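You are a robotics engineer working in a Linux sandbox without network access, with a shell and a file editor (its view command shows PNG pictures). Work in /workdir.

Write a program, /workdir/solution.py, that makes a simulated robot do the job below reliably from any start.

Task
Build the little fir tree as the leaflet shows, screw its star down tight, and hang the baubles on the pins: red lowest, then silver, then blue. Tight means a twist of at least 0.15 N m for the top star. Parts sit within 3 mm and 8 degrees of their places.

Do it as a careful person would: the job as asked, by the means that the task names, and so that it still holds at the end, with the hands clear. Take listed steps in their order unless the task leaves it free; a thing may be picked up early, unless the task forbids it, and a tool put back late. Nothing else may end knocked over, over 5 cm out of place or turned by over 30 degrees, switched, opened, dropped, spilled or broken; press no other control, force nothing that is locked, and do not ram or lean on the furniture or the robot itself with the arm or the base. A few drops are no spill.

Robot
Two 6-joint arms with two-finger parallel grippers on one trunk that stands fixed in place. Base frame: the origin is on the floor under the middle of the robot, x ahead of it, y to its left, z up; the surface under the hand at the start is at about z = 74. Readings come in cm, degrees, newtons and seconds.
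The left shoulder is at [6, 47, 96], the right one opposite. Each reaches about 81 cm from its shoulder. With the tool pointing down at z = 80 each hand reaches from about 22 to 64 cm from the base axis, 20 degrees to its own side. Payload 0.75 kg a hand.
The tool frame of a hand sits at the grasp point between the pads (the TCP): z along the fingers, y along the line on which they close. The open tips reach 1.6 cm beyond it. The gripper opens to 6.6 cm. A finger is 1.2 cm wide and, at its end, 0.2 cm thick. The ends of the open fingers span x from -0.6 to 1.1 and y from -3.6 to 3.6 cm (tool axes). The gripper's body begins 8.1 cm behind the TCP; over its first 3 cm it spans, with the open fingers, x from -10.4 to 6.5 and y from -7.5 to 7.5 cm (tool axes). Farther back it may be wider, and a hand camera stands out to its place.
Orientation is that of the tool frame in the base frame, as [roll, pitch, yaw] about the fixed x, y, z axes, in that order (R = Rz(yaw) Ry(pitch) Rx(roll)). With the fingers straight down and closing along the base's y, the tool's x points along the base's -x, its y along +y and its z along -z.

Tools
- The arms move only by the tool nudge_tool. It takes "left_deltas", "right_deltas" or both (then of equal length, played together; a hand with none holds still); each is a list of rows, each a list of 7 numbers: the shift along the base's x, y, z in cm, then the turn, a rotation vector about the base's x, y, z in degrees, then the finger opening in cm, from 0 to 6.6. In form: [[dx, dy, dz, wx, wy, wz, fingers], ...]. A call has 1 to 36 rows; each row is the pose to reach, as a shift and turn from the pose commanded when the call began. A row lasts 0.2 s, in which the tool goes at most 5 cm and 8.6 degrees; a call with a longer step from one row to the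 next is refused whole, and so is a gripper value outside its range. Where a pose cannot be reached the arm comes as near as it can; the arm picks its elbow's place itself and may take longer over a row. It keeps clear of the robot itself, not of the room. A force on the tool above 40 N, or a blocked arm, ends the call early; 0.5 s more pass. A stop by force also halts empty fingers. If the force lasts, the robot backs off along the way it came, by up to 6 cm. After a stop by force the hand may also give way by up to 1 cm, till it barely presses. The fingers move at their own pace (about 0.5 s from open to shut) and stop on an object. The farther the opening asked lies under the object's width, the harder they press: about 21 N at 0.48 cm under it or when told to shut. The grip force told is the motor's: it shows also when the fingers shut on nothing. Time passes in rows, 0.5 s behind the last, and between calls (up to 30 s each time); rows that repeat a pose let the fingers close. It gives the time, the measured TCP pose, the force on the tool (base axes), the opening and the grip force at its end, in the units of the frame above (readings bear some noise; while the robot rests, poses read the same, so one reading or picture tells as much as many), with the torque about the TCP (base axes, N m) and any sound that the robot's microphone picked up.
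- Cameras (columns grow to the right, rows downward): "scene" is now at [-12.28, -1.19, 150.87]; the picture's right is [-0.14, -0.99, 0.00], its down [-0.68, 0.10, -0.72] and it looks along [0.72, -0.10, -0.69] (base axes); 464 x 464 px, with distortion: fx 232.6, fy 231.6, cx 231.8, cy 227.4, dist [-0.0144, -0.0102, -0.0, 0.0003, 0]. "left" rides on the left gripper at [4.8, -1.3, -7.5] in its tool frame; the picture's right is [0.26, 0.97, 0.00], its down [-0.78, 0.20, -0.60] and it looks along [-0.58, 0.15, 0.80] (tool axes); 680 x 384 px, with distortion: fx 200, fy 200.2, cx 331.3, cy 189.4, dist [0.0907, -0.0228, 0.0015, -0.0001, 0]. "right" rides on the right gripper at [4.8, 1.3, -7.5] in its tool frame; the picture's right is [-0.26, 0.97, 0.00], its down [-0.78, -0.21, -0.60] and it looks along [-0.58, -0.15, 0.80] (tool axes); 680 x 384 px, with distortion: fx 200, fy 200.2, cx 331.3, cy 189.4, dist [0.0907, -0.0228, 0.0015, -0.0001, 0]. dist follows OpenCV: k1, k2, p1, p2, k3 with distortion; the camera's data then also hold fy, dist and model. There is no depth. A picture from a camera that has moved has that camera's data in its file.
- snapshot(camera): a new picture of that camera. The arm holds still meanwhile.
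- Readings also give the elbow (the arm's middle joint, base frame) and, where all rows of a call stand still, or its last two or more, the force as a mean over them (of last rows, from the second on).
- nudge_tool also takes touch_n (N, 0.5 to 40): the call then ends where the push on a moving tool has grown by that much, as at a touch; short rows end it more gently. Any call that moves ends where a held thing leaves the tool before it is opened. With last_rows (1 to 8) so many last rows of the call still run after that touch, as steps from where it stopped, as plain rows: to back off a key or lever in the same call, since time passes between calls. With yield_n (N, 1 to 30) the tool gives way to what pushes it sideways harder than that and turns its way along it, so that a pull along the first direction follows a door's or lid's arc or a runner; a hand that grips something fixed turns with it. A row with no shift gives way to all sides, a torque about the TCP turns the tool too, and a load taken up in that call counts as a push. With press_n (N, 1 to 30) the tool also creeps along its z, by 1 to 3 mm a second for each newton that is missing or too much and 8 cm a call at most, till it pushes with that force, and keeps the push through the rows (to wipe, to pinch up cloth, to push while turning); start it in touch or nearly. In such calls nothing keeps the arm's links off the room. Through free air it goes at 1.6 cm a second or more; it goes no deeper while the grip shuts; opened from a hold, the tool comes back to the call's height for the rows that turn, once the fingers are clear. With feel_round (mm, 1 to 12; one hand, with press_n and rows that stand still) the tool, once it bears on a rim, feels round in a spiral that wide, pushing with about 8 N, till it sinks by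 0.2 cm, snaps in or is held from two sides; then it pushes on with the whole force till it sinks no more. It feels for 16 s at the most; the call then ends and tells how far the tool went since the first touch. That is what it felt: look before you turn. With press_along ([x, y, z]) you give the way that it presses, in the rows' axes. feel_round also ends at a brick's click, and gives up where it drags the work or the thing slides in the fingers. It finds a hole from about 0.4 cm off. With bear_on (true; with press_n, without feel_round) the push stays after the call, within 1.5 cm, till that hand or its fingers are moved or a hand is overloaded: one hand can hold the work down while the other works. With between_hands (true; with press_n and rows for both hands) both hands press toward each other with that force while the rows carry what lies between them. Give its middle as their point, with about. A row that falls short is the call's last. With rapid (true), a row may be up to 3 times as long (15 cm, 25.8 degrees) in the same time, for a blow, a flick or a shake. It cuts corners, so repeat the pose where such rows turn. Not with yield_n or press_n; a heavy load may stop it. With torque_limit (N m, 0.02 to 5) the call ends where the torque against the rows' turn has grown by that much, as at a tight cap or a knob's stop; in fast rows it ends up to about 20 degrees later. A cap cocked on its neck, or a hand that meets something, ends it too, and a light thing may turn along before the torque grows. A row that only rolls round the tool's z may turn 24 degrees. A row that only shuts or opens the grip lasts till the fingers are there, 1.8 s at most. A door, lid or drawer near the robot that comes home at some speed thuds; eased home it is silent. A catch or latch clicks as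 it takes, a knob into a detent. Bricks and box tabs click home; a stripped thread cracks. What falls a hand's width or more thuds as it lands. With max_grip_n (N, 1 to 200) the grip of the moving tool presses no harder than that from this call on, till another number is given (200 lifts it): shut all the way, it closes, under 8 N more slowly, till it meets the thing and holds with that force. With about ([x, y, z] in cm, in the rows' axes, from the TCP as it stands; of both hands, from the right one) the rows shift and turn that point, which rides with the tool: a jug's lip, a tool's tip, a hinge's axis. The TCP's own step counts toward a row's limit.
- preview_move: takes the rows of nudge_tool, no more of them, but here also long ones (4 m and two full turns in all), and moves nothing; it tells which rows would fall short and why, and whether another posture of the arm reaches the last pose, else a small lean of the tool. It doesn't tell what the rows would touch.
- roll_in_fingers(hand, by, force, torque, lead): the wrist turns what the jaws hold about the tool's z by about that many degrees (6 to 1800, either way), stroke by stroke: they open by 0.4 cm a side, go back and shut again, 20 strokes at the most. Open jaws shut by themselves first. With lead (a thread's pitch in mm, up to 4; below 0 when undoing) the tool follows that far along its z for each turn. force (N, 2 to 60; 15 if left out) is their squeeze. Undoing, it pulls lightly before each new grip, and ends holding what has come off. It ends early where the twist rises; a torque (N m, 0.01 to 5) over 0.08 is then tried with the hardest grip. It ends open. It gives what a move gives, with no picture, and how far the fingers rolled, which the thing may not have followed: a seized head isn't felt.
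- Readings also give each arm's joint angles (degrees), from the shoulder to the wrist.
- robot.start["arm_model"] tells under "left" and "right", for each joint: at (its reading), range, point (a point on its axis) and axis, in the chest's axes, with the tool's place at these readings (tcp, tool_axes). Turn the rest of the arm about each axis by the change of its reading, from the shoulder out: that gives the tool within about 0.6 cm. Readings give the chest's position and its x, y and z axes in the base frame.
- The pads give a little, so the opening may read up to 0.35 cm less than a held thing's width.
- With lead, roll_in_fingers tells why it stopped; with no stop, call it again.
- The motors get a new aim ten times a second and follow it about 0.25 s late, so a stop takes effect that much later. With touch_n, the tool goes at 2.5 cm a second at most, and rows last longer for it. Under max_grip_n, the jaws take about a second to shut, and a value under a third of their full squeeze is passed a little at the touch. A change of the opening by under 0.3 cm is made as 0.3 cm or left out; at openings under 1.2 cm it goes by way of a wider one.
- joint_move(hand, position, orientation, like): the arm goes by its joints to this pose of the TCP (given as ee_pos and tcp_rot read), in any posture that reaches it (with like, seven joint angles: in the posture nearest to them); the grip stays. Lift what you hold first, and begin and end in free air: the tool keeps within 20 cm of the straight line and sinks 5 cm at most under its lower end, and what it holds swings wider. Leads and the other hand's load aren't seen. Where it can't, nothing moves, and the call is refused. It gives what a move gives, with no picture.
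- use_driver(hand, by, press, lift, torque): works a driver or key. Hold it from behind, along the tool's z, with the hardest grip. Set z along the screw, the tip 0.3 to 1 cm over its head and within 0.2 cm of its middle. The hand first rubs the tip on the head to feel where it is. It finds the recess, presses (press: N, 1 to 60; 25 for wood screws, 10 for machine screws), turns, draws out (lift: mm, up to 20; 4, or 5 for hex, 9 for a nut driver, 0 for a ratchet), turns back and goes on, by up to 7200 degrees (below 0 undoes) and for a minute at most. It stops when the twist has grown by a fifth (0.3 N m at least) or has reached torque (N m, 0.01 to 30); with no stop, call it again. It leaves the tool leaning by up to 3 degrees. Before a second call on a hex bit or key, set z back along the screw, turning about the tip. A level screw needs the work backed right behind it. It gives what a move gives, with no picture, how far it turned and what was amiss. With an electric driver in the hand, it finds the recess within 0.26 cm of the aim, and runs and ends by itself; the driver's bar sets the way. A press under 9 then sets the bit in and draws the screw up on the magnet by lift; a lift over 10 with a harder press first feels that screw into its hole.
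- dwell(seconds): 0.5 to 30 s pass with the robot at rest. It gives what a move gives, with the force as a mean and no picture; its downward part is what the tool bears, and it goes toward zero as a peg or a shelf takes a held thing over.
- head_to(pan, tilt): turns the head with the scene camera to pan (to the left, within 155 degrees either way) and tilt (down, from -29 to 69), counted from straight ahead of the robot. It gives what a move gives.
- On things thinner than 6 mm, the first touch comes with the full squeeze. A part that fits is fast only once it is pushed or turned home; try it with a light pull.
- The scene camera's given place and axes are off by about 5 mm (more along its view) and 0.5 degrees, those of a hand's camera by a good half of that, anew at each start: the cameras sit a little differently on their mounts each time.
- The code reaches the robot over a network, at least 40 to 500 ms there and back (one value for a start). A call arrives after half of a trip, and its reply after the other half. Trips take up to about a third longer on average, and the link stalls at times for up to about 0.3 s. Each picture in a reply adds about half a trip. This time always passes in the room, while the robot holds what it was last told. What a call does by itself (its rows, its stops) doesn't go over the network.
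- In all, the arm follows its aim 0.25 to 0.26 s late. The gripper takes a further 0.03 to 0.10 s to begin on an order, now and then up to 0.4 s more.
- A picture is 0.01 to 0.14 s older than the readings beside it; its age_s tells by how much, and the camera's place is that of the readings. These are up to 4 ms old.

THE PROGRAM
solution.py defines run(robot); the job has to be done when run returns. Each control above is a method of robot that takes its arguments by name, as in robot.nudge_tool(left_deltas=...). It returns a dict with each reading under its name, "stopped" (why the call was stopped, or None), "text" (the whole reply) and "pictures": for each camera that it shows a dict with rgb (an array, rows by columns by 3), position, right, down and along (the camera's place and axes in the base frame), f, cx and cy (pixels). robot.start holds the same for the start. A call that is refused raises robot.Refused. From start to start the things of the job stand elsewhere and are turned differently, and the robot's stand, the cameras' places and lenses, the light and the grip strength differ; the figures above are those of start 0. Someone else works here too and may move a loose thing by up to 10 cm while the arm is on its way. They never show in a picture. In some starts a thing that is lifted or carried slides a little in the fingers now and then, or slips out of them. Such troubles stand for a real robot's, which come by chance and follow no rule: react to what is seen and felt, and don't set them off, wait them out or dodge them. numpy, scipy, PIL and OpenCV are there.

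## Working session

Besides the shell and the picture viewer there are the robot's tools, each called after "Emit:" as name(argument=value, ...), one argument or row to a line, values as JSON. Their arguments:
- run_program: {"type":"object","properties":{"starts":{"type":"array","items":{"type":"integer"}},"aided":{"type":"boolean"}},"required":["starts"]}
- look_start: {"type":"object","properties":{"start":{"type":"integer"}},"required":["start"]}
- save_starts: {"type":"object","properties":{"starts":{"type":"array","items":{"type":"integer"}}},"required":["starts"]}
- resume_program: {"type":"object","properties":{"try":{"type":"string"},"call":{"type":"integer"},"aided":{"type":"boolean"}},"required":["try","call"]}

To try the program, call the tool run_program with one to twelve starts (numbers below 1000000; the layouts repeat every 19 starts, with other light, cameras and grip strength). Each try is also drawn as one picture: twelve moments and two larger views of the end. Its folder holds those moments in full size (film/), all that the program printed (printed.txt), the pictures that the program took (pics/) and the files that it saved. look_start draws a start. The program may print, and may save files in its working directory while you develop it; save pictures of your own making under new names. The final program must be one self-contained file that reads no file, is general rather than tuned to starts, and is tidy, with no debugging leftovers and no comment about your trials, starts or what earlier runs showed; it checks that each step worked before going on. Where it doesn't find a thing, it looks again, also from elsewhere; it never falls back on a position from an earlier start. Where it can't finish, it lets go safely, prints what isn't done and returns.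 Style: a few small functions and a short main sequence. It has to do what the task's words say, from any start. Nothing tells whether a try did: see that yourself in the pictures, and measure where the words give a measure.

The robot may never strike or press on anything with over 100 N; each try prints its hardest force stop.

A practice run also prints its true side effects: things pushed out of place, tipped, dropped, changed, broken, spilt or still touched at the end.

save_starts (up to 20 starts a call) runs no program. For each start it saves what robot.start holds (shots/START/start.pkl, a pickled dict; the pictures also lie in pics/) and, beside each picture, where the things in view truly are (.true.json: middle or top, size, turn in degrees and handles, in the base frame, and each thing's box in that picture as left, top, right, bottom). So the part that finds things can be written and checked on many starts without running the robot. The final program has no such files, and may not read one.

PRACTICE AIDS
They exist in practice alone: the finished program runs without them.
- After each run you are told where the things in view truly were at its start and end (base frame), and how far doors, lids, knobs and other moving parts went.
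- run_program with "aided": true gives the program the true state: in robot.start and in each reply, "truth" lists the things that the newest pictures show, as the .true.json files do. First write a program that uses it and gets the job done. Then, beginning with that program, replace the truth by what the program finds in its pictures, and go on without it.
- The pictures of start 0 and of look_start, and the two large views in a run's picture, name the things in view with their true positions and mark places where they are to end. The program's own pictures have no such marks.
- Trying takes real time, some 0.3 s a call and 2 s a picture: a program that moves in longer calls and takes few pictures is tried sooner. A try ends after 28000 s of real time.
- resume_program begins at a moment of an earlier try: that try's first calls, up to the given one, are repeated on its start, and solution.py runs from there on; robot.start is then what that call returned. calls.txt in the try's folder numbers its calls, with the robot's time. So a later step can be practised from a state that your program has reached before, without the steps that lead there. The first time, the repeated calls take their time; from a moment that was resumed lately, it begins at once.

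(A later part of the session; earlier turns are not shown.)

```bash
cd /workdir; cat w/src/10_core.py w/src/15_room.py w/src/20_view.py
```

```text
"""Builds the fir tree, screws its star down and hangs the baubles.

The arms first calibrate themselves from their own pictures. From then on all
poses are true ones: 4x4 matrices in the base frame, in cm and degrees.
"""
import contextlib
import copy
import itertools
import warnings
from dataclasses import dataclass, replace

import cv2
import numpy as np
from scipy.spatial import ConvexHull
from scipy.spatial.distance import cdist
from scipy.spatial.transform import Rotation

X, Y, Z = np.eye(3)
OPEN = 6.6
RANDOM = np.random.default_rng(0)


class Trouble(Exception):
    """A step did not work."""


# ---------------------------------------------------------------- geometry

def unit(v):
    return v / (np.linalg.norm(v, axis=-1, keepdims=True) + 1e-12)


def length(v):
    return np.linalg.norm(v, axis=-1)


def angle(a, b):
    return np.degrees(np.arccos(np.clip((unit(a) * unit(b)).sum(-1), -1, 1)))


def heading(v):
    return np.degrees(np.arctan2(v[..., 1], v[..., 0]))


def wrap(degrees, period=360):
    return (degrees + period / 2) % period - period / 2


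def shift(v):
    pose = np.zeros(np.shape(v)[:-1] + (4, 4)) + np.eye(4)
    pose[..., :3, 3] = v
    return pose


def turn(vector):
    """The pose that turns by a rotation vector."""
    pose = shift(np.zeros(np.shape(vector)))
    matrix = Rotation.from_rotvec(np.reshape(vector, (-1, 3)), degrees=True).as_matrix()
    pose[..., :3, :3] = matrix.reshape(pose.shape[:-2] + (3, 3))
    return pose


def spin(axis, degrees):
    """The pose that turns about the x (0), y (1) or z (2) axis."""
    radians = np.radians(degrees)
    pose = np.zeros(np.shape(degrees) + (4, 4)) + np.eye(4)
    i, j = (axis + 1) % 3, (axis + 2) % 3
    pose[..., i, i] = pose[..., j, j] = np.cos(radians)
    pose[..., j, i], pose[..., i, j] = np.sin(radians), -np.sin(radians)
    return pose


def place(pose):
    return pose[..., :3, 3]


def rotation_of(pose):
    return Rotation.from_matrix(pose[..., :3, :3]).as_rotvec(degrees=True)


def inverse(pose):
    back = np.zeros_like(pose) + np.eye(4)
    back[..., :3, :3] = np.swapaxes(pose[..., :3, :3], -1, -2)
    back[..., :3, 3] = -np.einsum('...ij,...i->...j', pose[..., :3, :3], place(pose))
    return back


def carry(pose, points):
    return points @ np.swapaxes(pose[..., :3, :3], -1, -2) + place(pose)[..., None, :]


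def moved(pose, by):
    """The pose shifted by by[:3] and turned about its own origin by by[3:]."""
    by = np.asarray(by, float)
    return shift(place(pose) + by[..., :3]) @ turn(by[..., 3:]) @ shift(-place(pose)) @ pose


def difference(pose, origin):
    """What `moved` needs to take origin to pose."""
    return np.r_[place(pose) - place(origin), rotation_of(pose @ inverse(origin))]


def pointing(towards, pitch, roll=0.0):
    """A tool heading `towards`, `pitch` below level, with its camera on the near side."""
    return spin(2, towards) @ spin(1, 90.0 + np.asarray(pitch)) @ spin(2, roll)


def upright(position, yaw=0.0):
    return shift(position) @ spin(2, yaw)


def between(a, b, spacing):
    count = max(1, int(round(length(np.subtract(b, a)) / spacing)))
    return a + np.outer((np.arange(count) + 0.5) / count, np.subtract(b, a))


def circle(radius, z, count=24):
    a = np.linspace(0, 2 * np.pi, count, endpoint=False)
    return np.c_[radius * np.cos(a), radius * np.sin(a), np.full(count, float(z))]


def with_radius(points, radius):
    return np.concatenate([points, np.broadcast_to(radius, points.shape[:-1])[..., None]], -1)


def grid(*axes):
    return np.stack(np.meshgrid(*axes, indexing='ij'), -1).reshape(-1, len(axes))


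# -------------------------------------------------------------------- arms

class Arm:
    """One arm. Joint vectors are motor readings; `offsets` make them true angles."""

    UPPER, FORE, HAND, BEND = 30.59, 30.0, 19.97, 11.31
    LOW = np.array([-170, -60, 24, -160, 14, -168])
    HIGH = np.array([170, 66, 172, 160, 120, 168])

    def __init__(self, robot, side):
        self.robot, self.side, self.partner = robot, side, None
        self.sign = 1 if side == 'left' else -1
        waist = robot.start['arm_model'][side]['point'][1]
        self.shoulder = np.add(waist, robot.start['chest position'])
        self.offsets, self.level, self.gains = np.zeros(6), np.eye(4), np.ones(3, np.float32)
        self.take(robot.start)
        self.anchor()
        self.opening = OPEN
        self.rest = shift([26, 36 * self.sign, 108]) @ pointing(-20 * self.sign, 85)
        self.given_mount = inverse(self.reading) @ camera_pose(robot.start['pictures'][side])
        self.mount = self.given_mount

    def forward(self, q):
        q = np.moveaxis(np.asarray(q, float), -1, 0)
        elbow = shift(self.shoulder) @ spin(2, -self.sign * q[0]) @ spin(1, q[1] + self.BEND) @ shift(self.UPPER * Z)
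        wrist = elbow @ spin(1, q[2] - self.BEND) @ shift(self.FORE * Z) @ spin(2, -self.sign * q[3])
        return wrist @ spin(1, q[4]) @ spin(2, -self.sign * q[5]) @ shift(self.HAND * Z)

    def backward(self, pose):
        wrist = place(pose) - self.HAND * pose[..., :3, 2] - self.shoulder
        span, waist = length(wrist), heading(wrist)
        a, b = self.UPPER, self.FORE
        elbow = np.degrees(np.arccos(np.clip((span ** 2 - a * a - b * b) / (2 * a * b), -1, 1)))
        lift = np.degrees(np.arccos(np.clip((span ** 2 + a * a - b * b) / (2 * a * span), -1, 1)))
        lean = angle(wrist, Z) - lift
        m = spin(1, -lean - elbow) @ spin(2, -waist) @ pose
        twist, roll = heading(m[..., :3, 2]), heading(m[..., 2, :3] * [-1, 1, 1])
        return np.stack([-self.sign * waist, lean - self.BEND, elbow + self.BEND,
                         -self.sign * twist, angle(m[..., :3, 2], Z), -self.sign * roll], -1)

    def pose_at(self, q):
        return self.level @ self.forward(q + self.offsets)

    def solve(self, pose):
        return self.backward(inverse(self.level) @ pose) - self.offsets

    def slack(self, pose):
        """Degrees left to the nearest joint limit; negative where out of reach."""
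        q = self.solve(pose)
        return np.minimum(q - self.LOW, self.HIGH - q).min(-1)

    def links(self, poses):
        """Balls that cover the forearm and the elbow."""
        q = self.solve(poses)
        elbow = place(shift(self.shoulder) @ spin(2, -self.sign * q[..., 0]) @ spin(1, q[..., 1] + self.BEND) @ shift(self.UPPER * Z))
        wrist = place(poses) - self.HAND * poses[..., :3, 2]
        points = [elbow + t * (wrist - elbow) for t in np.linspace(0, 1, 7)] + [0.8 * elbow + 0.2 * self.shoulder]
        return with_radius(np.stack(points, -2), 4.0)

    def balls(self, pose):
        """Balls for the arm and its hand at this pose."""
        return np.r_[self.links(pose), with_radius(carry(pose, hand_points(self.width)), 0.2)]

    def roll(self, pose):
        """How far the wrist is rolled about the tool's z at this pose."""
        return -self.sign * self.solve(pose)[..., 5]

    @property
    def pose(self):
        return self.pose_at(self.joints)

    def take(self, reply):
        side = self.side
        self.reading = shift(reply[side + '_ee_pos'])
        self.reading[:3, :3] = Rotation.from_euler('xyz', reply[side + '_tcp_rot'], degrees=True).as_matrix()
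        self.joints = self.backward(self.reading)
        self.force = np.array(reply[side + '_force'])
        self.torque = np.array(reply[side + '_torque'])
        self.width = reply[side + '_grip_width']

    def command(self, q, travel):
        """The joint aim that makes up for sag, and for friction against `travel`."""
        reach = length((place(self.forward(q) @ shift(-self.HAND * Z)) - self.shoulder)[:2])
        sag = np.array([0, 0.026 * reach, 0.35, 0, 0.05, 0])
        friction = np.array([0.14, 0.0175 * reach, 0.3, 0.18, 0.24, 0.12])
        return q - sag + friction * np.clip(travel / 0.1, -1, 1)

    def aims(self, path):
        """The poses to command, one a row, along a list of joint vectors."""
        aims, last, travel = [self.aim], self.joints, np.zeros(6)
        for q in path:
            if np.any(q != last):
                travel = q - last
            by = difference(self.forward(self.command(q, travel)), aims[-1])
            count = int(max(length(by[:3]) / 4.7, length(by[3:]) / 8.2)) + 1
            aims += [moved(aims[-1], by * (k + 1) / count) for k in range(count)]
            last = q
        return aims[1:]

    def follow(self, path, **options):
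        """Runs along a list of joint vectors."""
        aims = self.aims(path)
        for first in range(0, len(aims), 36):
            self.goal = path[-1]
            stop = self.nudge(aims[first:first + 36], **options)
            if stop:
                raise Trouble(f'the {self.side} arm {stop}')

    def nudge(self, aims, **options):
        """Commands these poses in one call; returns why it was stopped, if it was."""
        rows = [[*difference(aim, self.aim).tolist(), self.opening] for aim in aims]
        reply = self.robot.nudge_tool(**{self.side + '_deltas': rows}, **options)
        self.take(reply)
        self.aim = aims[-1]
        stop = reply['stopped'] or ('fell short' if f'{self.side} hand out of reach' in reply['text'] else None)
        for arm in (self, self.partner) if stop else ():
            arm.take(reply)
            arm.anchor()
        return stop

    def anchor(self):
        """Takes the measured pose for the commanded one, which is only roughly known after a stop."""
        self.aim, self.goal, self.exact = self.reading, self.joints, False

    def joint_path(self, q, detour=0.0, count=1):
        """Evenly timed joint vectors that lead to q, bulging out by `detour` on the way."""
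        t = np.linspace(0, 1, 41)[:, None]
        way = self.goal + t * (q - self.goal) + (1 - (2 * t - 1) ** 4) * detour
        poses = self.forward(way)
        rows = np.maximum(length(np.diff(place(poses), axis=0)) / 3.0,
                          length(rotation_of(poses[1:] @ inverse(poses[:-1]))) / 5.5)
        clock = np.r_[0, np.cumsum(rows + 1e-6)]
        ticks = np.linspace(0, clock[-1], max(count, int(np.ceil(clock[-1]))) + 1)[1:]
        return np.array([np.interp(ticks, clock, joint) for joint in way.T]).T

    def line_path(self, poses, step=2.0):
        path, start = [], self.pose_at(self.goal)
        for pose in poses:
            by = difference(pose, start)
            count = max(1, int(np.ceil(max(length(by[:3]) / step, length(by[3:]) / min(5.5, 4 * step)))))
            path += [self.solve(moved(start, by * (k + 1) / count)) for k in range(count)]
            start = pose
        return path

    def line(self, *poses, step=2.0, **options):
        self.follow(self.line_path(poses, step), **options)

    def jump(self, pose):
        """Goes there by the robot's own joint move, which also fixes the commanded pose."""
        q = self.solve(pose)
        aim = self.forward(self.command(q, np.zeros(6)))
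        euler = Rotation.from_matrix(aim[:3, :3]).as_euler('xyz', degrees=True)
        self.take(self.robot.joint_move(hand=self.side, position=place(aim).tolist(),
                                        orientation=euler.tolist(), like=np.insert(q, 2, 0).tolist()))
        self.aim, self.goal, self.exact = aim, q, True

    def grip(self, opening, force=200):
        self.opening = float(opening)
        self.nudge([self.aim] * 2, max_grip_n=force)

    def look(self):
        return View(self.robot.snapshot(camera=self.side)['pictures'][self.side], self)


def camera_pose(picture):
    axes = np.array([picture['right'], picture['down'], picture['along']]).T
    pose = shift(picture['position'])
    pose[:3, :3] = Rotation.from_matrix(axes).as_matrix()
    return pose


# ------------------------------------------------------------------ solids

class Hull:
    """A convex solid."""

    def __init__(self, corners):
        self.hull = ConvexHull(corners)
        self.planes = np.unique(self.hull.equations.round(3), axis=0).astype(np.float32)

    def gap(self, points):
        flat = np.float32(points).reshape(-1, 3)
        return (self.planes[:, :3] @ flat.T + self.planes[:, 3:]).max(0).reshape(points.shape[:-1])

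    def crossed(self, eye, rays, margin):
        """Which rays from the eye pass through it."""
        rates = rays @ self.planes[:, :3].T
        ranges = (margin - self.planes[:, :3] @ eye - self.planes[:, 3]) / (rates + 1e-9)
        return np.where(rates < 0, ranges, 0).max(-1) < np.where(rates >= 0, ranges, np.inf).min(-1)

    def wire(self, spacing):
        """Its corners, and points along its edges."""
        hull, points = self.hull, [self.hull.points[self.hull.vertices]]
        for face, others in enumerate(hull.neighbors):
            for corner, other in enumerate(others):
                if other > face and angle(hull.equations[face, :3], hull.equations[other, :3]) > 25:
                    points.append(between(*hull.points[np.delete(hull.simplices[face], corner)], spacing))
        return np.concatenate(points)


def block(xs, ys, zs, pose=np.eye(4)):
    return Hull(carry(pose, grid(xs, ys, zs)))


FINGER = Hull(np.r_[grid([-0.15, 0.8], [0, 0.2], [1.6]), grid([-2, 2.05], [0.25, 2.15], [-3]),
                    grid([-2.8, 2.7], [0.35, 2.7], [-5]), grid([-2.2, 2.2], [0.2, 3.3], [-8.1])])
BODY = [block([-3.7, 3.1], [-7.5, 7.5], [-10, -7.2]),
        Hull(np.r_[grid([-10.4], [-2.3, 2.3], [-9.6]), grid([-11.6, 1.2], [-2.4, 2.4], [-13.3, -12])]),
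        block([3, 6.5], [-2.5, 2.5], [-9, -6.5]),
        block([-4, 3], [-3, 3], [-23, -10])]
FINGER_WIRE = np.r_[FINGER.wire(2.5), [point for point in FINGER.wire(0.5) if point[2] > -1.5]]
BODY_WIRE = np.concatenate([hull.wire(4.0) for hull in BODY])


def hand_points(opening):
    finger = FINGER_WIRE + opening / 2 * Y
    return np.r_[finger, finger * [1, -1, 1], BODY_WIRE]


def hand_gap(poses, opening, balls):
    """How far a hand at each of these poses stays from the balls (x, y, z, radius)."""
    local = carry(inverse(poses), balls[..., :3])
    local[..., 1] = np.abs(local[..., 1])
    gaps = [hull.gap(local) for hull in BODY] + [FINGER.gap(local - opening / 2 * Y)]
    return (np.min(gaps, 0) - balls[..., 3]).min(-1, initial=99)


def ball_gap(balls, others):
    centres = balls[..., :3].reshape(-1, 3)
    spans = [(cdist(piece, others[:, :3]) - others[:, 3]).min(-1, initial=99)
             for piece in np.array_split(centres, len(centres) // 1000 + 1)]
    return (np.concatenate(spans).reshape(balls.shape[:-1]) - balls[..., 3]).min(-1)


def carry_balls(poses, balls):
    return with_radius(carry(poses, balls[:, :3]), balls[:, 3])
# ---------------------------------------------------------------- pictures

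class Map:
    """An image, kept in whole numbers to save memory."""

    def __init__(self, image, kind=np.uint8, scale=1):
        self.image, self.scale = image if scale == 1 else kind(image * scale + 0.5), np.float32(scale)

    def at(self, pixels):
        """Its values at these pixels; 0 outside it."""
        flat = np.float32(pixels).reshape(-1, 2)
        values = cv2.remap(self.image, np.resize(flat, (len(flat) // 512 + 1, 512, 2)), None, cv2.INTER_LINEAR)
        channels = self.image.shape[2:]
        return values.reshape((-1,) + channels)[:len(flat)].reshape(pixels.shape[:-1] + channels) / self.scale


class View:
    """A picture and where it was taken from; `arm` is given for a hand camera."""

    def __init__(self, picture, arm=None):
        self.arm, self.rgb, self.maps = arm, np.asarray(picture['rgb'], np.uint8), {}
        self.focal = np.array([picture['f'], picture['fy']])
        self.centre = np.array([picture['cx'], picture['cy']])
        self.distortion = np.array(picture['dist'], float)
        self.pose = camera_pose(picture)
        if arm:
            self.joints = arm.backward(self.pose @ inverse(arm.given_mount))
            self.locate()
            self.hands = [(arm.mount, arm.width, []), (inverse(arm.partner.pose) @ self.pose, arm.partner.width, BODY)]
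        else:
            self.maps['clear'] = np.ones(self.rgb.shape[:2], np.uint8)

    def locate(self):
        self.pose = self.arm.pose_at(self.joints) @ self.arm.mount

    def within(self, frame):
        """The same picture, with its pose counted from that frame."""
        twin = copy.copy(self)
        twin.pose = inverse(frame) @ self.pose
        return twin

    def without(self, balls):
        """The same picture, with what lies behind these balls masked."""
        twin = copy.copy(self)
        twin.maps = {'clear': self.clear.copy()}
        for ball_, pixel in zip(balls, self.project(balls[:, :3])):
            radius = 1.3 * self.focal[0] * ball_[3] / length(ball_[:3] - self.eye)
            cv2.circle(twin.clear, pixel.astype(int).tolist(), int(min(radius, 150)), 0, -1)
        return twin

    @property
    def eye(self):
        return place(self.pose)

    def project(self, points):
        local = (points - self.eye) @ self.pose[:3, :3]
        flat = local[..., :2] / np.maximum(local[..., 2:], 1e-3)
        r2 = (flat ** 2).sum(-1, keepdims=True)
        k1, k2, p1, p2, k3 = self.distortion
        inner = np.minimum(r2, 3.2)
        pixels = flat * (1 + inner * (k1 + inner * (k2 + inner * k3)) + 2 * (flat @ [p2, p1])[..., None]) + r2 * [p2, p1]
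        return np.where(r2 < 3.2, pixels * self.focal + self.centre, -1000.0)

    def rays(self, pixels):
        """Directions of pixels in the camera's own frame."""
        flat = cv2.undistortPoints(((pixels - self.centre) / self.focal)[:, None], np.eye(3), self.distortion)
        return unit(np.c_[flat[:, 0], np.ones(len(pixels))])

    @property
    def clear(self):
        """1 where the hands don't hide the view."""
        if 'clear' not in self.maps:
            height, width = self.rgb.shape[:2]
            rays = self.rays(grid(np.arange(0, height, 4) + 1.5, np.arange(0, width, 4) + 1.5)[:, ::-1])
            hidden = False
            for lens, opening, body in self.hands:
                eye, ways = place(lens), rays @ lens[:3, :3].T
                for side in ([1, 1, 1], [1, -1, 1]):
                    hidden = hidden | FINGER.crossed(eye * side - opening / 2 * Y, ways * side, margin=0.12)
                for hull in body:
                    hidden = hidden | hull.crossed(eye, ways, margin=0.3)
            self.maps['clear'] = cv2.resize(np.uint8(~hidden).reshape(-1, (width + 3) // 4), (width, height))
        return self.maps['clear']

    def sees(self, points):
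        return Map(self.clear).at(self.project(points)) > 0

    @property
    def smooth(self):
        gains = self.arm.gains if self.arm else 1
        return np.minimum(cv2.GaussianBlur(np.float32(self.rgb), (0, 0), 0.6) * gains, 255)

    @property
    def colours(self):
        """The smoothed picture, with a fourth channel that is 1 where the fingers don't hide it."""
        if 'colours' not in self.maps:
            self.maps['colours'] = Map(np.dstack([self.smooth, self.clear]), np.uint16, 250)
        return self.maps['colours']

    @property
    def stains(self):
        """From 0 to 1: thin gold, dark spots, plain gold and green; the fifth channel marks clear pixels."""
        if 'stains' not in self.maps:
            logs = np.log(self.smooth + 8)
            yellow, dark = logs[..., 1] - logs[..., 2], -logs[..., 0]
            wire = cv2.morphologyEx(yellow, cv2.MORPH_TOPHAT, np.ones((9, 9))) / 0.16 - 0.25
            hole = cv2.morphologyEx(dark, cv2.MORPH_TOPHAT, np.ones((35, 35))) / 0.4 - 0.3
            green = np.minimum(yellow, logs[..., 1] + dark) / 0.1 - 0.2
            stains = np.dstack([wire, hole, yellow / 0.3 - 1.3, green]).clip(0, 1)
            self.maps['stains'] = Map(np.dstack([cv2.GaussianBlur(stains, (0, 0), 0.8), self.clear]), np.uint8, 250)
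        return self.maps['stains']

    def edge_map(self, blur):
        """Edge strength as 1 plus a vector at twice the edge normal's angle; the third channel marks clear pixels."""
        if blur not in self.maps:
            rgb = cv2.GaussianBlur(np.float32(self.rgb), (0, 0), 0.8)
            level = cv2.blur(rgb.mean(2), (5, 5)) + 25
            dx, dy = (cv2.Sobel(rgb, -1, k, 1 - k) / 8 for k in (1, 0))
            xx, xy, yy = ((a * b).sum(2) for a, b in ((dx, dx), (dx, dy), (dy, dy)))
            field = np.dstack([xx - yy, 2 * xy]) * (self.clear / (xx + yy + (0.05 * level) ** 2))[..., None]
            self.maps[blur] = Map(np.dstack([1 + (cv2.GaussianBlur(field, (0, 0), blur) if blur else field), self.clear]), np.uint8, 125)
        return self.maps[blur]


# ------------------------------------------------------------- calibration

def match_features(views):
    """Pairs of sightings of one spot: two view numbers and two rays each."""
    sift = cv2.SIFT_create(1500, contrastThreshold=0.01, enable_precise_upscale=True)
    found = []
    for view in views:
        grey = cv2.cvtColor(view.rgb, cv2.COLOR_RGB2GRAY)
        spots, codes = sift.detectAndCompute(grey, view.clear.astype(np.uint8))
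        codes = np.sqrt(codes / codes.sum(1, keepdims=True))
        found.append((view.rays(np.array([spot.pt for spot in spots])), codes))
    pairs = []
    for i, j in itertools.combinations(range(len(views)), 2):
        (rays_i, codes_i), (rays_j, codes_j) = found[i], found[j]
        gap = 1 - codes_i @ codes_j.T
        best, two = gap.argmin(1), np.partition(gap, 1, axis=1)[:, :2]
        keep = (two[:, 0] < 0.6 * two[:, 1]) & (gap.argmin(0)[best] == np.arange(len(best)))
        if keep.sum() >= 8:
            pairs.append(np.c_[np.tile([i, j], (keep.sum(), 1)), rays_i[keep], rays_j[best[keep]]])
    return np.concatenate(pairs)


def sight_lines(views, pairs):
    poses = np.array([view.pose for view in views])
    first, second = poses[pairs[:, 0].astype(int)], poses[pairs[:, 1].astype(int)]
    return (place(first), np.einsum('nij,nj->ni', first[:, :3, :3], pairs[:, 2:5]),
            place(second), np.einsum('nij,nj->ni', second[:, :3, :3], pairs[:, 5:8]))


def miss(views, pairs):
    """By how many degrees each pair's lines of sight miss one another."""
    eye_a, a, eye_b, b = sight_lines(views, pairs)
    across_a, across_b = np.cross(eye_b - eye_a, a), np.cross(eye_b - eye_a, b)
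    return np.degrees((across_a * b).sum(1) / np.hypot(length(across_a), length(across_b)))


def calibrate(arms, views):
    """Finds the joint offsets and camera mounts that make the pictures agree."""
    pairs = match_features(views)
    spread = np.tile([1.5, 0.7, 0.7, 3, 3, 3] + [0.3] * 6, 2)

    def apply(x):
        for arm, values in zip(arms, x.reshape(2, 12)):
            arm.offsets, arm.mount = values[:6], moved(arm.given_mount, values[6:])
        for view in views:
            view.locate()
        return miss(views, pairs)

    x = np.zeros(24)
    for scale in np.geomspace(3, 0.1, 10).tolist() + [0.1] * 6:
        errors = apply(x)
        slopes = np.array([(apply(x + step) - errors) / 0.01 for step in 0.01 * np.eye(24)]).T
        weights = 1 / (1 + (errors / scale) ** 2) ** 2 / 0.3 ** 2
        x = x - np.linalg.solve(slopes.T @ (slopes * weights[:, None]) + np.diag(spread ** -2),
                                slopes.T @ (weights * errors) + x / spread ** 2)
    return pairs[np.abs(apply(x)) < 0.2]
```

```bash
cd /workdir; cat w/src/30_shapes.py w/src/40_kinds.py w/src/45_find.py
```

```text
# ------------------------------------------------------------------ shapes
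# A shape is a list of edge samples. A row holds a point, the edge's direction, the
# normals of the two faces that meet there, a radius (for round bodies) and a weight.
# A round body's edge shows from all sides, unless its "normals" are made by `shadowed`.

def edges(points, directions, face=0.0, other=0.0, radius=0.0, weight=1.0):
    rows = np.zeros((len(points), 14))
    rows[:, 0:3], rows[:, 3:6], rows[:, 6:9], rows[:, 9:12] = points, unit(directions), face, other
    rows[:, 12], rows[:, 13] = radius, weight
    return rows


def rod(a, b, radius, spacing=0.3):
    points = between(a, b, spacing)
    return np.concatenate([edges(points, np.subtract(b, a), radius=r) for r in (radius, -radius)])


def ball(radius, count=40):
    return edges(np.zeros((count, 3)), directions(count), radius=radius)


def directions(count):
    """Evenly spread unit vectors."""
    k = np.arange(count)
    z = 1 - (2 * k + 1) / count
    return np.c_[np.sqrt(1 - z * z) * np.cos(2.39996 * k), np.sqrt(1 - z * z) * np.sin(2.39996 * k), z]


def rim(radius, z, rise, other_rise, count=20, weight=1.0):
    """A circular edge between two faces whose normals rise by so many degrees."""
    out = circle(1, 0, count)
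    faces = [out * np.cos(a) + Z * np.sin(a) for a in np.radians([rise, other_rise])]
    return edges(circle(radius, z, count), np.cross(Z, out), *faces, weight=weight)


def contour(corners, z, up, spacing, walls=True, weight=1.0):
    """The edges of a level face, given anticlockwise; `up` is 1 or -1."""
    corners = np.c_[corners, np.full(len(corners), z)]
    sides = zip(corners, np.roll(corners, -1, 0))
    return np.concatenate([edges(between(a, b, spacing), b - a, up * Z, unit(np.cross(b - a, Z)) if walls else up * Z,
                                 weight=weight) for a, b in sides])


def slab(corners, low, high, spacing):
    return np.r_[contour(corners, high, 1, spacing), contour(corners, low, -1, spacing)]


def posed(shape, pose):
    vectors = shape[:, 3:12].reshape(-1, 3) @ pose[:3, :3].T
    return np.c_[carry(pose, shape[:, :3]), vectors.reshape(-1, 9), shape[:, 12:]]


def shadowed(points, radius):
    """Vectors whose product with the way to the eye is under -1 where a ball at the origin hides these points."""
    return points / np.sqrt(length(points) ** 2 - radius ** 2)[:, None]


def mirrored(half):
    """A full outline from its first quarter."""
    right = np.r_[np.array(half) * [1, -1], np.array(half)[::-1]]
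    return np.r_[right, -right]


def outline(shape, poses, eye):
    """Where the edges show from `eye`: points, directions across and along them, and weights."""
    sight = unit(carry(inverse(poses), eye[None]) - shape[:, :3])
    facing = np.maximum((sight * shape[:, 6:9]).sum(-1), (sight * shape[:, 9:12]).sum(-1))
    weights = shape[:, 13] * (facing > np.where(shape[:, 12], -1, 0.05))
    across = unit(np.cross(shape[:, 3:6], sight))
    axes = np.swapaxes(poses[..., :3, :3], -1, -2)
    points = carry(poses, shape[:, :3] + shape[:, 12:13] * across)
    return points, across @ axes, np.cross(sight, across) @ axes, weights


def evidence(shape, poses, views, blur=0):
    """How well the pictures show the shape at each pose (up to 1), and how many views of it that rests on."""
    total, count = 0.0, 0.0
    for view in views:
        points, _, along, weights = outline(shape, poses, view.eye)
        pixels = view.project(points)
        run = unit(view.project(points + 0.05 * along) - pixels)
        found = view.edge_map(blur).at(pixels) - np.float32([1, 1, 0])
        weights = weights * found[..., 2] * np.minimum(1, 20 / length(points - view.eye)) ** 2
        match = found[..., 0] * (run[..., 1] ** 2 - run[..., 0] ** 2) - found[..., 1] * 2 * run[..., 0] * run[..., 1]
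        total, count = total + (weights * match).sum(-1), count + weights.sum(-1)
    whole = 0.6 * shape[:, 13].sum()
    return total / (count + 0.4 * whole), count / whole


def best_of(shape, poses, views, blur):
    poses = poses.reshape(-1, 4, 4)
    scores = [evidence(shape, piece, views, blur)[0] for piece in np.array_split(poses, len(poses) // 500 + 1)]
    return poses[np.concatenate(scores).argmax()]


def marks(points, stain, normal=0.0):
    """Points that show a stain, on a face with this normal or from all sides."""
    return np.c_[points, np.broadcast_to(normal, np.shape(points)), np.tile(np.eye(4)[stain], (len(points), 1))]


def staining(spots, poses, views):
    """How much of the marks the pictures show at each pose, from 0 to 1."""
    total, count = 0.0, 0.0
    for view in views:
        points = carry(poses, spots[:, :3])
        facing = (unit(carry(inverse(poses), view.eye[None]) - spots[:, :3]) * spots[:, 3:6]).sum(-1)
        found = view.stains.at(view.project(points))
        weights = (facing > np.where(length(spots[:, 3:6]) == 1, 0.25, -1)) * found[..., 4] * np.minimum(1, 20 / length(points - view.eye)) ** 2
        total, count = total + (weights * (found[..., :4] * spots[:, 6:]).sum(-1)).mean(-1), count + weights.mean(-1)
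    return (total + 0.05) / (count + 0.1)


def edge_offsets(shape, pose, view, reach):
    """For each edge in sight: its point, the way across it, how far that way it is seen, and a weight."""
    points, across, along, weights = outline(shape, pose, view.eye)
    pixel = length(points - view.eye) / view.focal[0]
    steps = np.maximum(reach, 1.8 * pixel)[:, None] * np.linspace(-1.5, 1.5, 25)
    probes = points[:, None] + steps[..., None] * across[:, None]
    colours = view.colours.at(view.project(probes + np.multiply.outer([-1, 0, 1], pixel[:, None] * along)[:, :, None])).mean(0)
    slope = length(colours[:, 2:, :3] - colours[:, :-2, :3]) * (colours[:, 2:, 3] * colours[:, :-2, 3] > 0.99)
    slope *= (pixel / (steps[:, 2] - steps[:, 0]))[:, None] / (colours[:, 10:15, :3].mean((1, 2))[:, None] + 25)
    inner = slope[:, 1:-1]
    peaks = (inner > slope[:, :-2]) & (inner >= slope[:, 2:]) & (slope[:, :-2] * slope[:, 2:] > 0)
    merit = peaks * inner / (inner + 0.06) * np.exp(-np.linspace(-1.25, 1.25, 21) ** 2)
    row, best = np.arange(len(points)), merit.argmax(1)
    before, top, after = (slope[row, best + k] for k in range(3))
    fine = 0.5 * (after - before) / np.maximum(2 * top - before - after, 1e-6)
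    offsets = steps[row, best + 2] + fine * (steps[:, 1] - steps[:, 0])
    weights = weights * merit[row, best] ** 2 / pixel ** 2
    keep = weights > 0
    return points[keep], across[keep], offsets[keep], weights[keep]


def fit(shape, pose, views, spread=(1, 1, 1, 30, 30, 30), reach=0.5, rounds=10):
    """Moves the pose until the shape's edges lie on those in the pictures, within about `spread` of the guess."""
    guess, stiffness = pose, np.asarray(spread, float) ** -2.0
    for tolerance in np.geomspace(reach, 0.08, rounds):
        points, across, offsets, weights = map(np.concatenate, zip(*[edge_offsets(shape, pose, view, tolerance) for view in views]))
        slopes = np.c_[across, np.radians(np.cross(points - place(pose), across))]
        strain, step = difference(pose, guess), np.zeros(6)
        for scale in (1.0, 0.5, 0.35):
            trust = 0.2 * weights / (1 + ((offsets - slopes @ step) / (scale * tolerance)) ** 2)
            step = np.linalg.solve(slopes.T @ (slopes * trust[:, None]) + np.diag(stiffness),
                                   slopes.T @ (trust * offsets) - stiffness * strain)
        pose = moved(pose, step)
    return pose




# ------------------------------------------------------------------- parts

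TABLE, BOARD = 74.0, 74.8
POT, POST, STUD = 4.0, 18.2, 19.8
STAR_FOOT, RING, PIN_SLOPE = 2.75, 2.4, 20
WIRE, DARK, GOLD, GREEN = range(4)


@dataclass(eq=False)
class Grip:
    """A way to take a part: across its axis at the height `anchor`, from one of so many sides, within these angles."""
    width: float
    anchor: float = 0.0
    sides: int = 360
    pitches: tuple = (0, 360)
    rolls: tuple = (0, 0)
    leans: tuple = (0, 0)
    depths: tuple = (0.3, 1.25)
    pad: float = 0.28
    dip: float = 0.0            # how much deeper the fingers go than planned, at the risk of a light touch

    @property
    def opening(self):
        return self.width + 1.3

    def grasps(self, u):
        """Tool poses in the part's frame, from rows of four numbers between 0 and 1."""
        side = 360 / self.sides * np.floor(self.sides * u[:, 0])
        pitch, roll, lean, depth = (np.interp(u[:, k], [0, 1], span)
                                    for k, span in ((1, self.pitches), (2, self.rolls), (2, self.leans), (3, self.depths)))
        return shift(self.anchor * Z) @ pointing(side, pitch, roll) @ spin(0, lean) @ shift(-self.pad * X - depth[:, None] * Z)


@dataclass(eq=False)
class Kind:
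    """A sort of part, with z along the way it stands on the tree."""
    name: str
    tint: tuple                 # its colour as log(red / green), log(blue / green)
    shape: np.ndarray           # its edges
    blob: np.ndarray            # edges that look alike however it lies
    core: np.ndarray            # points that show its colour
    balls: np.ndarray           # balls that cover it
    tilts: tuple                # the ways it may lie
    heights: tuple              # how high its origin may lie above the floor
    grip: Grip
    rise: float = 0.0           # how far it reaches below its origin when upright
    marks: np.ndarray = None
    reach: float = 0.0          # a bough's half length

    def shown(self, poses, views, blur=0):
        """How well its edges and marks show at each pose."""
        score = evidence(self.shape, poses, views, blur)[0]
        return score if self.marks is None else 0.65 * score + 0.35 * staining(self.marks, poses, views)

    def likeness(self, tints):
        return np.exp(-(length(tints - self.tint) / (0.17 + 0.3 * length(self.tint))) ** 2)


def stand_kind():
    square = mirrored([[0.444, 0.444]])
    post = [edges(between([x, y, 5], [x, y, POST], 0.8), Z, np.sign(x) * X, np.sign(y) * Y) for x, y in square]
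    pot = rim(5.85, POT - 0.08, 0, 90, 40)
    top = [contour(square, POST, 1, 0.3), rod(18.8 * Z, 19.6 * Z, 0.28, 0.15), rim(0.2, STUD, 90, 45, 8)]
    balls = np.r_[with_radius(between(POT * Z, STUD * Z, 0.8), 0.6), with_radius(circle(4.9, 3, 24), 1.1),
                  with_radius(np.r_[circle(3.1, 2.5, 12), circle(1.2, 2.5, 4)], 1.6)]
    return Kind('stand', (0.84, 0.03), np.concatenate([pot] + post + top), pot, circle(4, POT, 8), balls, (0,), (0,),
                Grip(0.89, anchor=14.5, sides=4, pitches=(45, 90), depths=(0, 0.3)))


def sleeve_kind():
    ends = [np.r_[rim(0.65, 1.3 * s, 90 * s, 90 * s, 16), rim(1.5, 1.3 * s, 90 * s, 0, 24)] for s in (1, -1)]
    balls = with_radius(np.r_[circle(0.9, 0.7, 8), circle(0.9, -0.7, 8)], 0.75)
    return Kind('sleeve', (0.33, -0.22), np.concatenate([rod(-1.3 * Z, 1.3 * Z, 1.5)] + ends), ball(1.65),
                circle(1, 0, 4), balls, (0, 30, 90), (1.3, 1.7, 2.1), Grip(3.0), 1.3)


def bead_kind():
    ends = [np.r_[rim(0.65, 0.9 * s, 90 * s, 90 * s, 16, 1.5), rim(0.95, 0.9 * s, 90 * s, 40 * s, weight=0.6),
                  rim(1.25, 0.485 * s, 40 * s, 0, weight=0.8)] for s in (1, -1)]
    return Kind('bead', (0.25, -0.32), np.concatenate([rod(-0.48 * Z, 0.48 * Z, 1.25)] + ends), ball(1.25),
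                circle(0.9, 0, 4), with_radius(circle(0.4, 0, 6), 0.9), (0, 45, 90), (0.9, 1.3, 1.7), Grip(2.5), 0.9,
                np.concatenate([marks(circle(0.35, 0.9 * s, 5), DARK, s * Z) for s in (1, -1)]))


def bough_kind(name, reach, pinned):
    widths = np.array([[1.4, 1.5], [0.6 * reach, 1.26], [reach, 0.6]])
    snow = [[0.8 * reach, 0], [0.714 * reach, -0.84], [reach - 0.15, -0.5], [reach - 0.15, 0.5], [0.714 * reach, 0.84]]
    end = contour(snow, 0.5, 1, 0.4, walls=False)
    along = np.linspace(0.5 - reach, reach - 0.5, int(2 * reach))
    inset = np.interp(np.abs(along), *widths.T) - 0.55
    balls = with_radius(np.concatenate([np.c_[along, side * inset, 0 * along] for side in (-1, 1)]), 0.62)
    if pinned:
        pin = [reach + 0.2, 0, -0.04], [reach + 1.7, 0, 0.5]
        end = np.r_[end, rod(*pin, 0.135, 0.4)]
        balls = np.r_[balls, with_radius(np.r_[between(*pin, 0.4), between(*pin, 0.4) * [-1, 1, 1]], 0.25)]
    hole = contour(mirrored([[0.47, 0.47]]), 0.5, 1, 0.25, walls=False)
    shape = np.r_[slab(mirrored(widths), -0.5, 0.5, 0.8), hole, end, posed(end, spin(2, 180))]
    return Kind(name, (-0.4, -0.22), shape, rim(0.52, 0.5, 90, 90, 16), circle(1, 0.3, 6), balls, (0, 18), (0.5, 0.9, 1.3, 1.7, 2.1),
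                Grip(3.0, sides=2, pitches=(30, 150), depths=(0.7, 1.6)), 0.5, reach=reach)


def star_kind():
    corners = circle(1, 0, 20)[(5 + 2 * np.arange(10)) % 20, :2] * np.tile([[2.3], [1.15]], (5, 1))
    plate = posed(slab(corners, -0.4, 0.4, 0.38), spin(0, 90))
    plate = plate[(plate[:, 2] > -1) | (np.abs(plate[:, 0]) > 1.22)]
    collar = np.r_[rim(1.2, 0, -90, 0, 24), rim(1.2, 1.2, 0, 45, 24, 0.6), rod(0.1 * Z, 1.1 * Z, 1.2), rim(0.31, 0, -90, -90, 10)]
    points = np.c_[corners[::2, 0], np.zeros(5), corners[::2, 1]]
    balls = np.r_[with_radius(0.85 * points, 0.45), with_radius(0.4 * points, 0.7), with_radius(circle(0.6, -2.15, 6), 0.7)]
    return Kind('star', (0.2, -0.9), np.r_[plate, posed(collar, shift(-STAR_FOOT * Z))], None,
                0.4 * points, balls, (0, 90, 92, 102), (0.7, 1.2, 1.7), Grip(2.6, anchor=-2.2, depths=(0.5, 1.55)), STAR_FOOT,
                marks(np.r_[0.7 * points, circle(0.8, -2.3, 5)], GOLD))


def bauble_kind(colour, tint):
    spokes = circle(1, 0, 20)[:, ::-1]
    ring = RING * Z + 0.75 * spokes
    fitting = np.concatenate([rod(1.3 * Z, 1.6 * Z, 0.375, 0.15)] + [edges(ring, np.cross(X, spokes), radius=r) for r in (0.09, -0.09)])
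    fitting[:, 6:12] = np.tile(shadowed(fitting[:, :3], 1.29), 2)
    shape = np.r_[ball(1.29), rim(0.375, 1.6, 90, 0, 10), fitting]
    balls = np.r_[[[0, 0, 0, 1.3]], with_radius(RING * Z + circle(0.65, 0, 8)[:, ::-1], 0.25)]
    return Kind(colour + ' bauble', tint, shape, ball(1.29), circle(0.8, 0, 4), balls, (0, 80, 112, 140), (1.3, 1.7, 2.1),
                Grip(2.6, rolls=(0, 360)), 1.3, marks(ring, WIRE, shadowed(ring, 1.29)))


STAND, SLEEVE, BEAD, STAR = stand_kind(), sleeve_kind(), bead_kind(), star_kind()
BOUGHS = [bough_kind('longest bough', 10.5, True), bough_kind('long bough', 8.9, True), bough_kind('medium bough', 7.3, True),
          bough_kind('short bough', 5.5, False), bough_kind('shortest bough', 3.7, False)]
BAUBLES = [bauble_kind('red', (1.9, 0.2)), bauble_kind('silver', (0.07, -0.02)), bauble_kind('blue', (-0.86, 0.54))]
STACK = [SLEEVE, BOUGHS[0], BEAD, BOUGHS[1], BEAD, BOUGHS[2], BEAD, BOUGHS[3], BEAD, BOUGHS[4]]
KIT = [*BOUGHS, STAR, *2 * BAUBLES, *4 * [BEAD], SLEEVE]
ASKEW = Grip(3.0, sides=2, pitches=(60, 120), leans=(-35, 35), depths=(1.0, 2.1), dip=0.5)
BY_PLATE = Grip(0.8, anchor=0.3, sides=2, pitches=(90, 90), depths=(0.5, 0.7), pad=0.0)


# ----------------------------------------------------------------- finding

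SURE, LIKELY, POSSIBLE = 0.55, 0.35, 0.25


def nearest(views, point, count=6):
    return sorted((view for view in views if view.sees(point)), key=lambda view: length(view.eye - point))[:count]


def tints_at(points, views, within=45):
    """The colour that most pictures show at each point; NaN where none does."""
    seen = []
    for view in views:
        colours = view.colours.at(view.project(points))
        shown = (colours[..., 3] > 0.99) & (length(points - view.eye) < within)
        seen.append(np.where(shown[..., None], np.log((colours[..., [0, 2]] + 8) / (colours[..., [1]] + 8)), np.nan))
    ranked = np.sort(seen, 0)
    return np.take_along_axis(ranked, np.isfinite(ranked).sum(0, keepdims=True) // 2, 0)[0]


def balance(arm, views):
    """Takes the colour cast out of a hand camera, going by the table's cloth and the boards."""
    tints = tints_at(grid(np.arange(30, 60), np.arange(-50, 50), [BOARD]), views)
    red, blue = np.nanpercentile(tints * [1, -1], [25, 85], axis=0).mean(0) * [1, -1] - [0.02, -0.06]
    arm.gains = np.float32(np.exp(max(red, 0, blue) - np.array([red, 0, blue])))
    for view in views:
        del view.maps['colours']


def merit(kind, pose, views):
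    """How well the pictures bear out such a part at this pose: about 0.6 if true, 0.1 if not."""
    if not views:
        return 0.0
    likeness = np.nan_to_num(kind.likeness(tints_at(carry(pose, kind.core), views))).mean()
    return min(kind.shown(pose, views), evidence(kind.shape, pose, views)[0] + 0.08) * min(1.0, likeness / 0.4)


def settle(kind, poses, views, spread):
    """The pose that fits best, searched from these guesses; `spread` tells which ways it may vary."""
    for blur in (2, 1):
        best = np.resize(poses[np.argsort(-kind.shown(poses, views, blur))[:6]], (6, 4, 4))
        scatter = np.minimum(spread, [0.3] * 3 + [14] * 3) * RANDOM.random((72, 2)).repeat(3, 1)
        poses = np.r_[best, moved(np.tile(best, (12, 1, 1)), RANDOM.normal(size=(72, 6)) * scatter)]
    return fit(kind.shape, poses[kind.shown(poses, views, 1).argmax()], views, spread, reach=0.3)


def search(kind, pose, views, spread):
    """The pose that fits best within about `spread` of this one."""
    guesses = moved(pose, RANDOM.normal(size=(1500, 6)) * spread * np.linspace(0, 1.3, 1500)[:, None])
    poses = np.array([fit(kind.shape, pose, views, spread, reach=0.3), settle(kind, guesses, views, spread)])
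    strain = [length(difference(option, pose) / spread) for option in poses]
    return poses[np.argmax(kind.shown(poses, views) - 0.05 * np.minimum(strain, 2.5) - [0, 0.03])]


def peaks(kind, spots, views):
    """The spots that look most like the middle of such a part, the best first."""
    tiles, scores = np.unique(spots[:, :2] // 6, axis=0, return_inverse=True)[1].ravel(), np.zeros(len(spots))
    core = kind.core if kind.blob is not None else circle(1, 0, 6)
    for tile in range(tiles.max() + 1):
        members = np.flatnonzero(tiles == tile)
        close = nearest(views, spots[members].mean(0), 8)
        if close:
            scores[members] = np.nan_to_num(kind.likeness(tints_at(spots[members, None] + core, close))).mean(1)
            scores[scores < 0.25 * (tiles == tile)] = 0
            members = members[scores[members] > 0]
            if len(members) and kind.blob is not None:
                scores[members] = np.minimum(scores[members], 0.6) * evidence(kind.blob, shift(spots[members]), close, 2)[0]
    while scores.max() > 0.02:
        spot = spots[scores.argmax()]
        scores[length(spots - spot) < 2.2] = 0
        yield spot


def identify(kind, spot, views, count=300):
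    """The merit and the pose of such a part at about this spot, however it lies."""
    close, poses = nearest(views, spot + kind.core.mean(0)), []
    for tilt in kind.tilts if close else ():
        if kind in BAUBLES:
            start = fit(kind.blob, shift(spot), close, (0.3, 0.3, 0.1, 0.1, 0.1, 0.1), reach=0.35, rounds=4)
        else:
            start = shift(spot + RANDOM.normal(size=(count, 3)) * 0.22)
        first, last = RANDOM.uniform(0, 360, (2, count))
        if kind is STAR and tilt > 90:
            last = RANDOM.normal(90, 12, count)
        guesses = start @ spin(2, first) @ spin(1, RANDOM.normal(tilt, 9, count)) @ spin(2, last)
        lowest = (carry(guesses, kind.balls[:, :3])[..., 2] - kind.balls[:, 3]).min(1)
        if lowest.max() > TABLE - 0.6:
            poses.append(settle(kind, guesses[lowest > TABLE - 0.6], close, (1, 1, 1, 30, 30, 30)))
    if not poses:
        return 0.0, shift(spot)
    pose = poses[kind.shown(np.array(poses), close).argmax()]
    return merit(kind, pose, close), pose


def look_alikes(kind):
    return next((family for family in (BOUGHS, [BEAD, SLEEVE]) if kind in family), [kind])


def census(kinds, floor, views, taken, least):
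    """Looks for these parts above the floor points, away from the places taken. Returns (kind, pose) of those found."""
    wanted, taken, guesses, found = list(kinds), list(taken), [], []

    def free(point):
        return all(length(point - other) > 1.8 for other in taken)

    def accept(bar):
        for score, pose, kind in sorted(guesses, key=lambda guess: -guess[0]):
            ground = floor[length((floor - place(pose))[:, :2]).argmin(), 2]
            if score > bar and kind in wanted and free(place(pose)) and pose[2, 3] > ground - 0.1:
                wanted.remove(kind)
                taken.append(place(pose))
                found.append((kind, pose))

    for kind in dict.fromkeys(kinds):
        spots = np.concatenate([floor + height * Z for height in kind.heights])
        for spot in itertools.islice(filter(free, peaks(kind, spots, views)), kinds.count(kind) + 10):
            if kind not in wanted:
                break
            guesses.append(max(((*identify(other, spot, views), other) for other in look_alikes(kind)), key=lambda guess: guess[0]))
            accept(SURE)
    accept(least)
    return found
```

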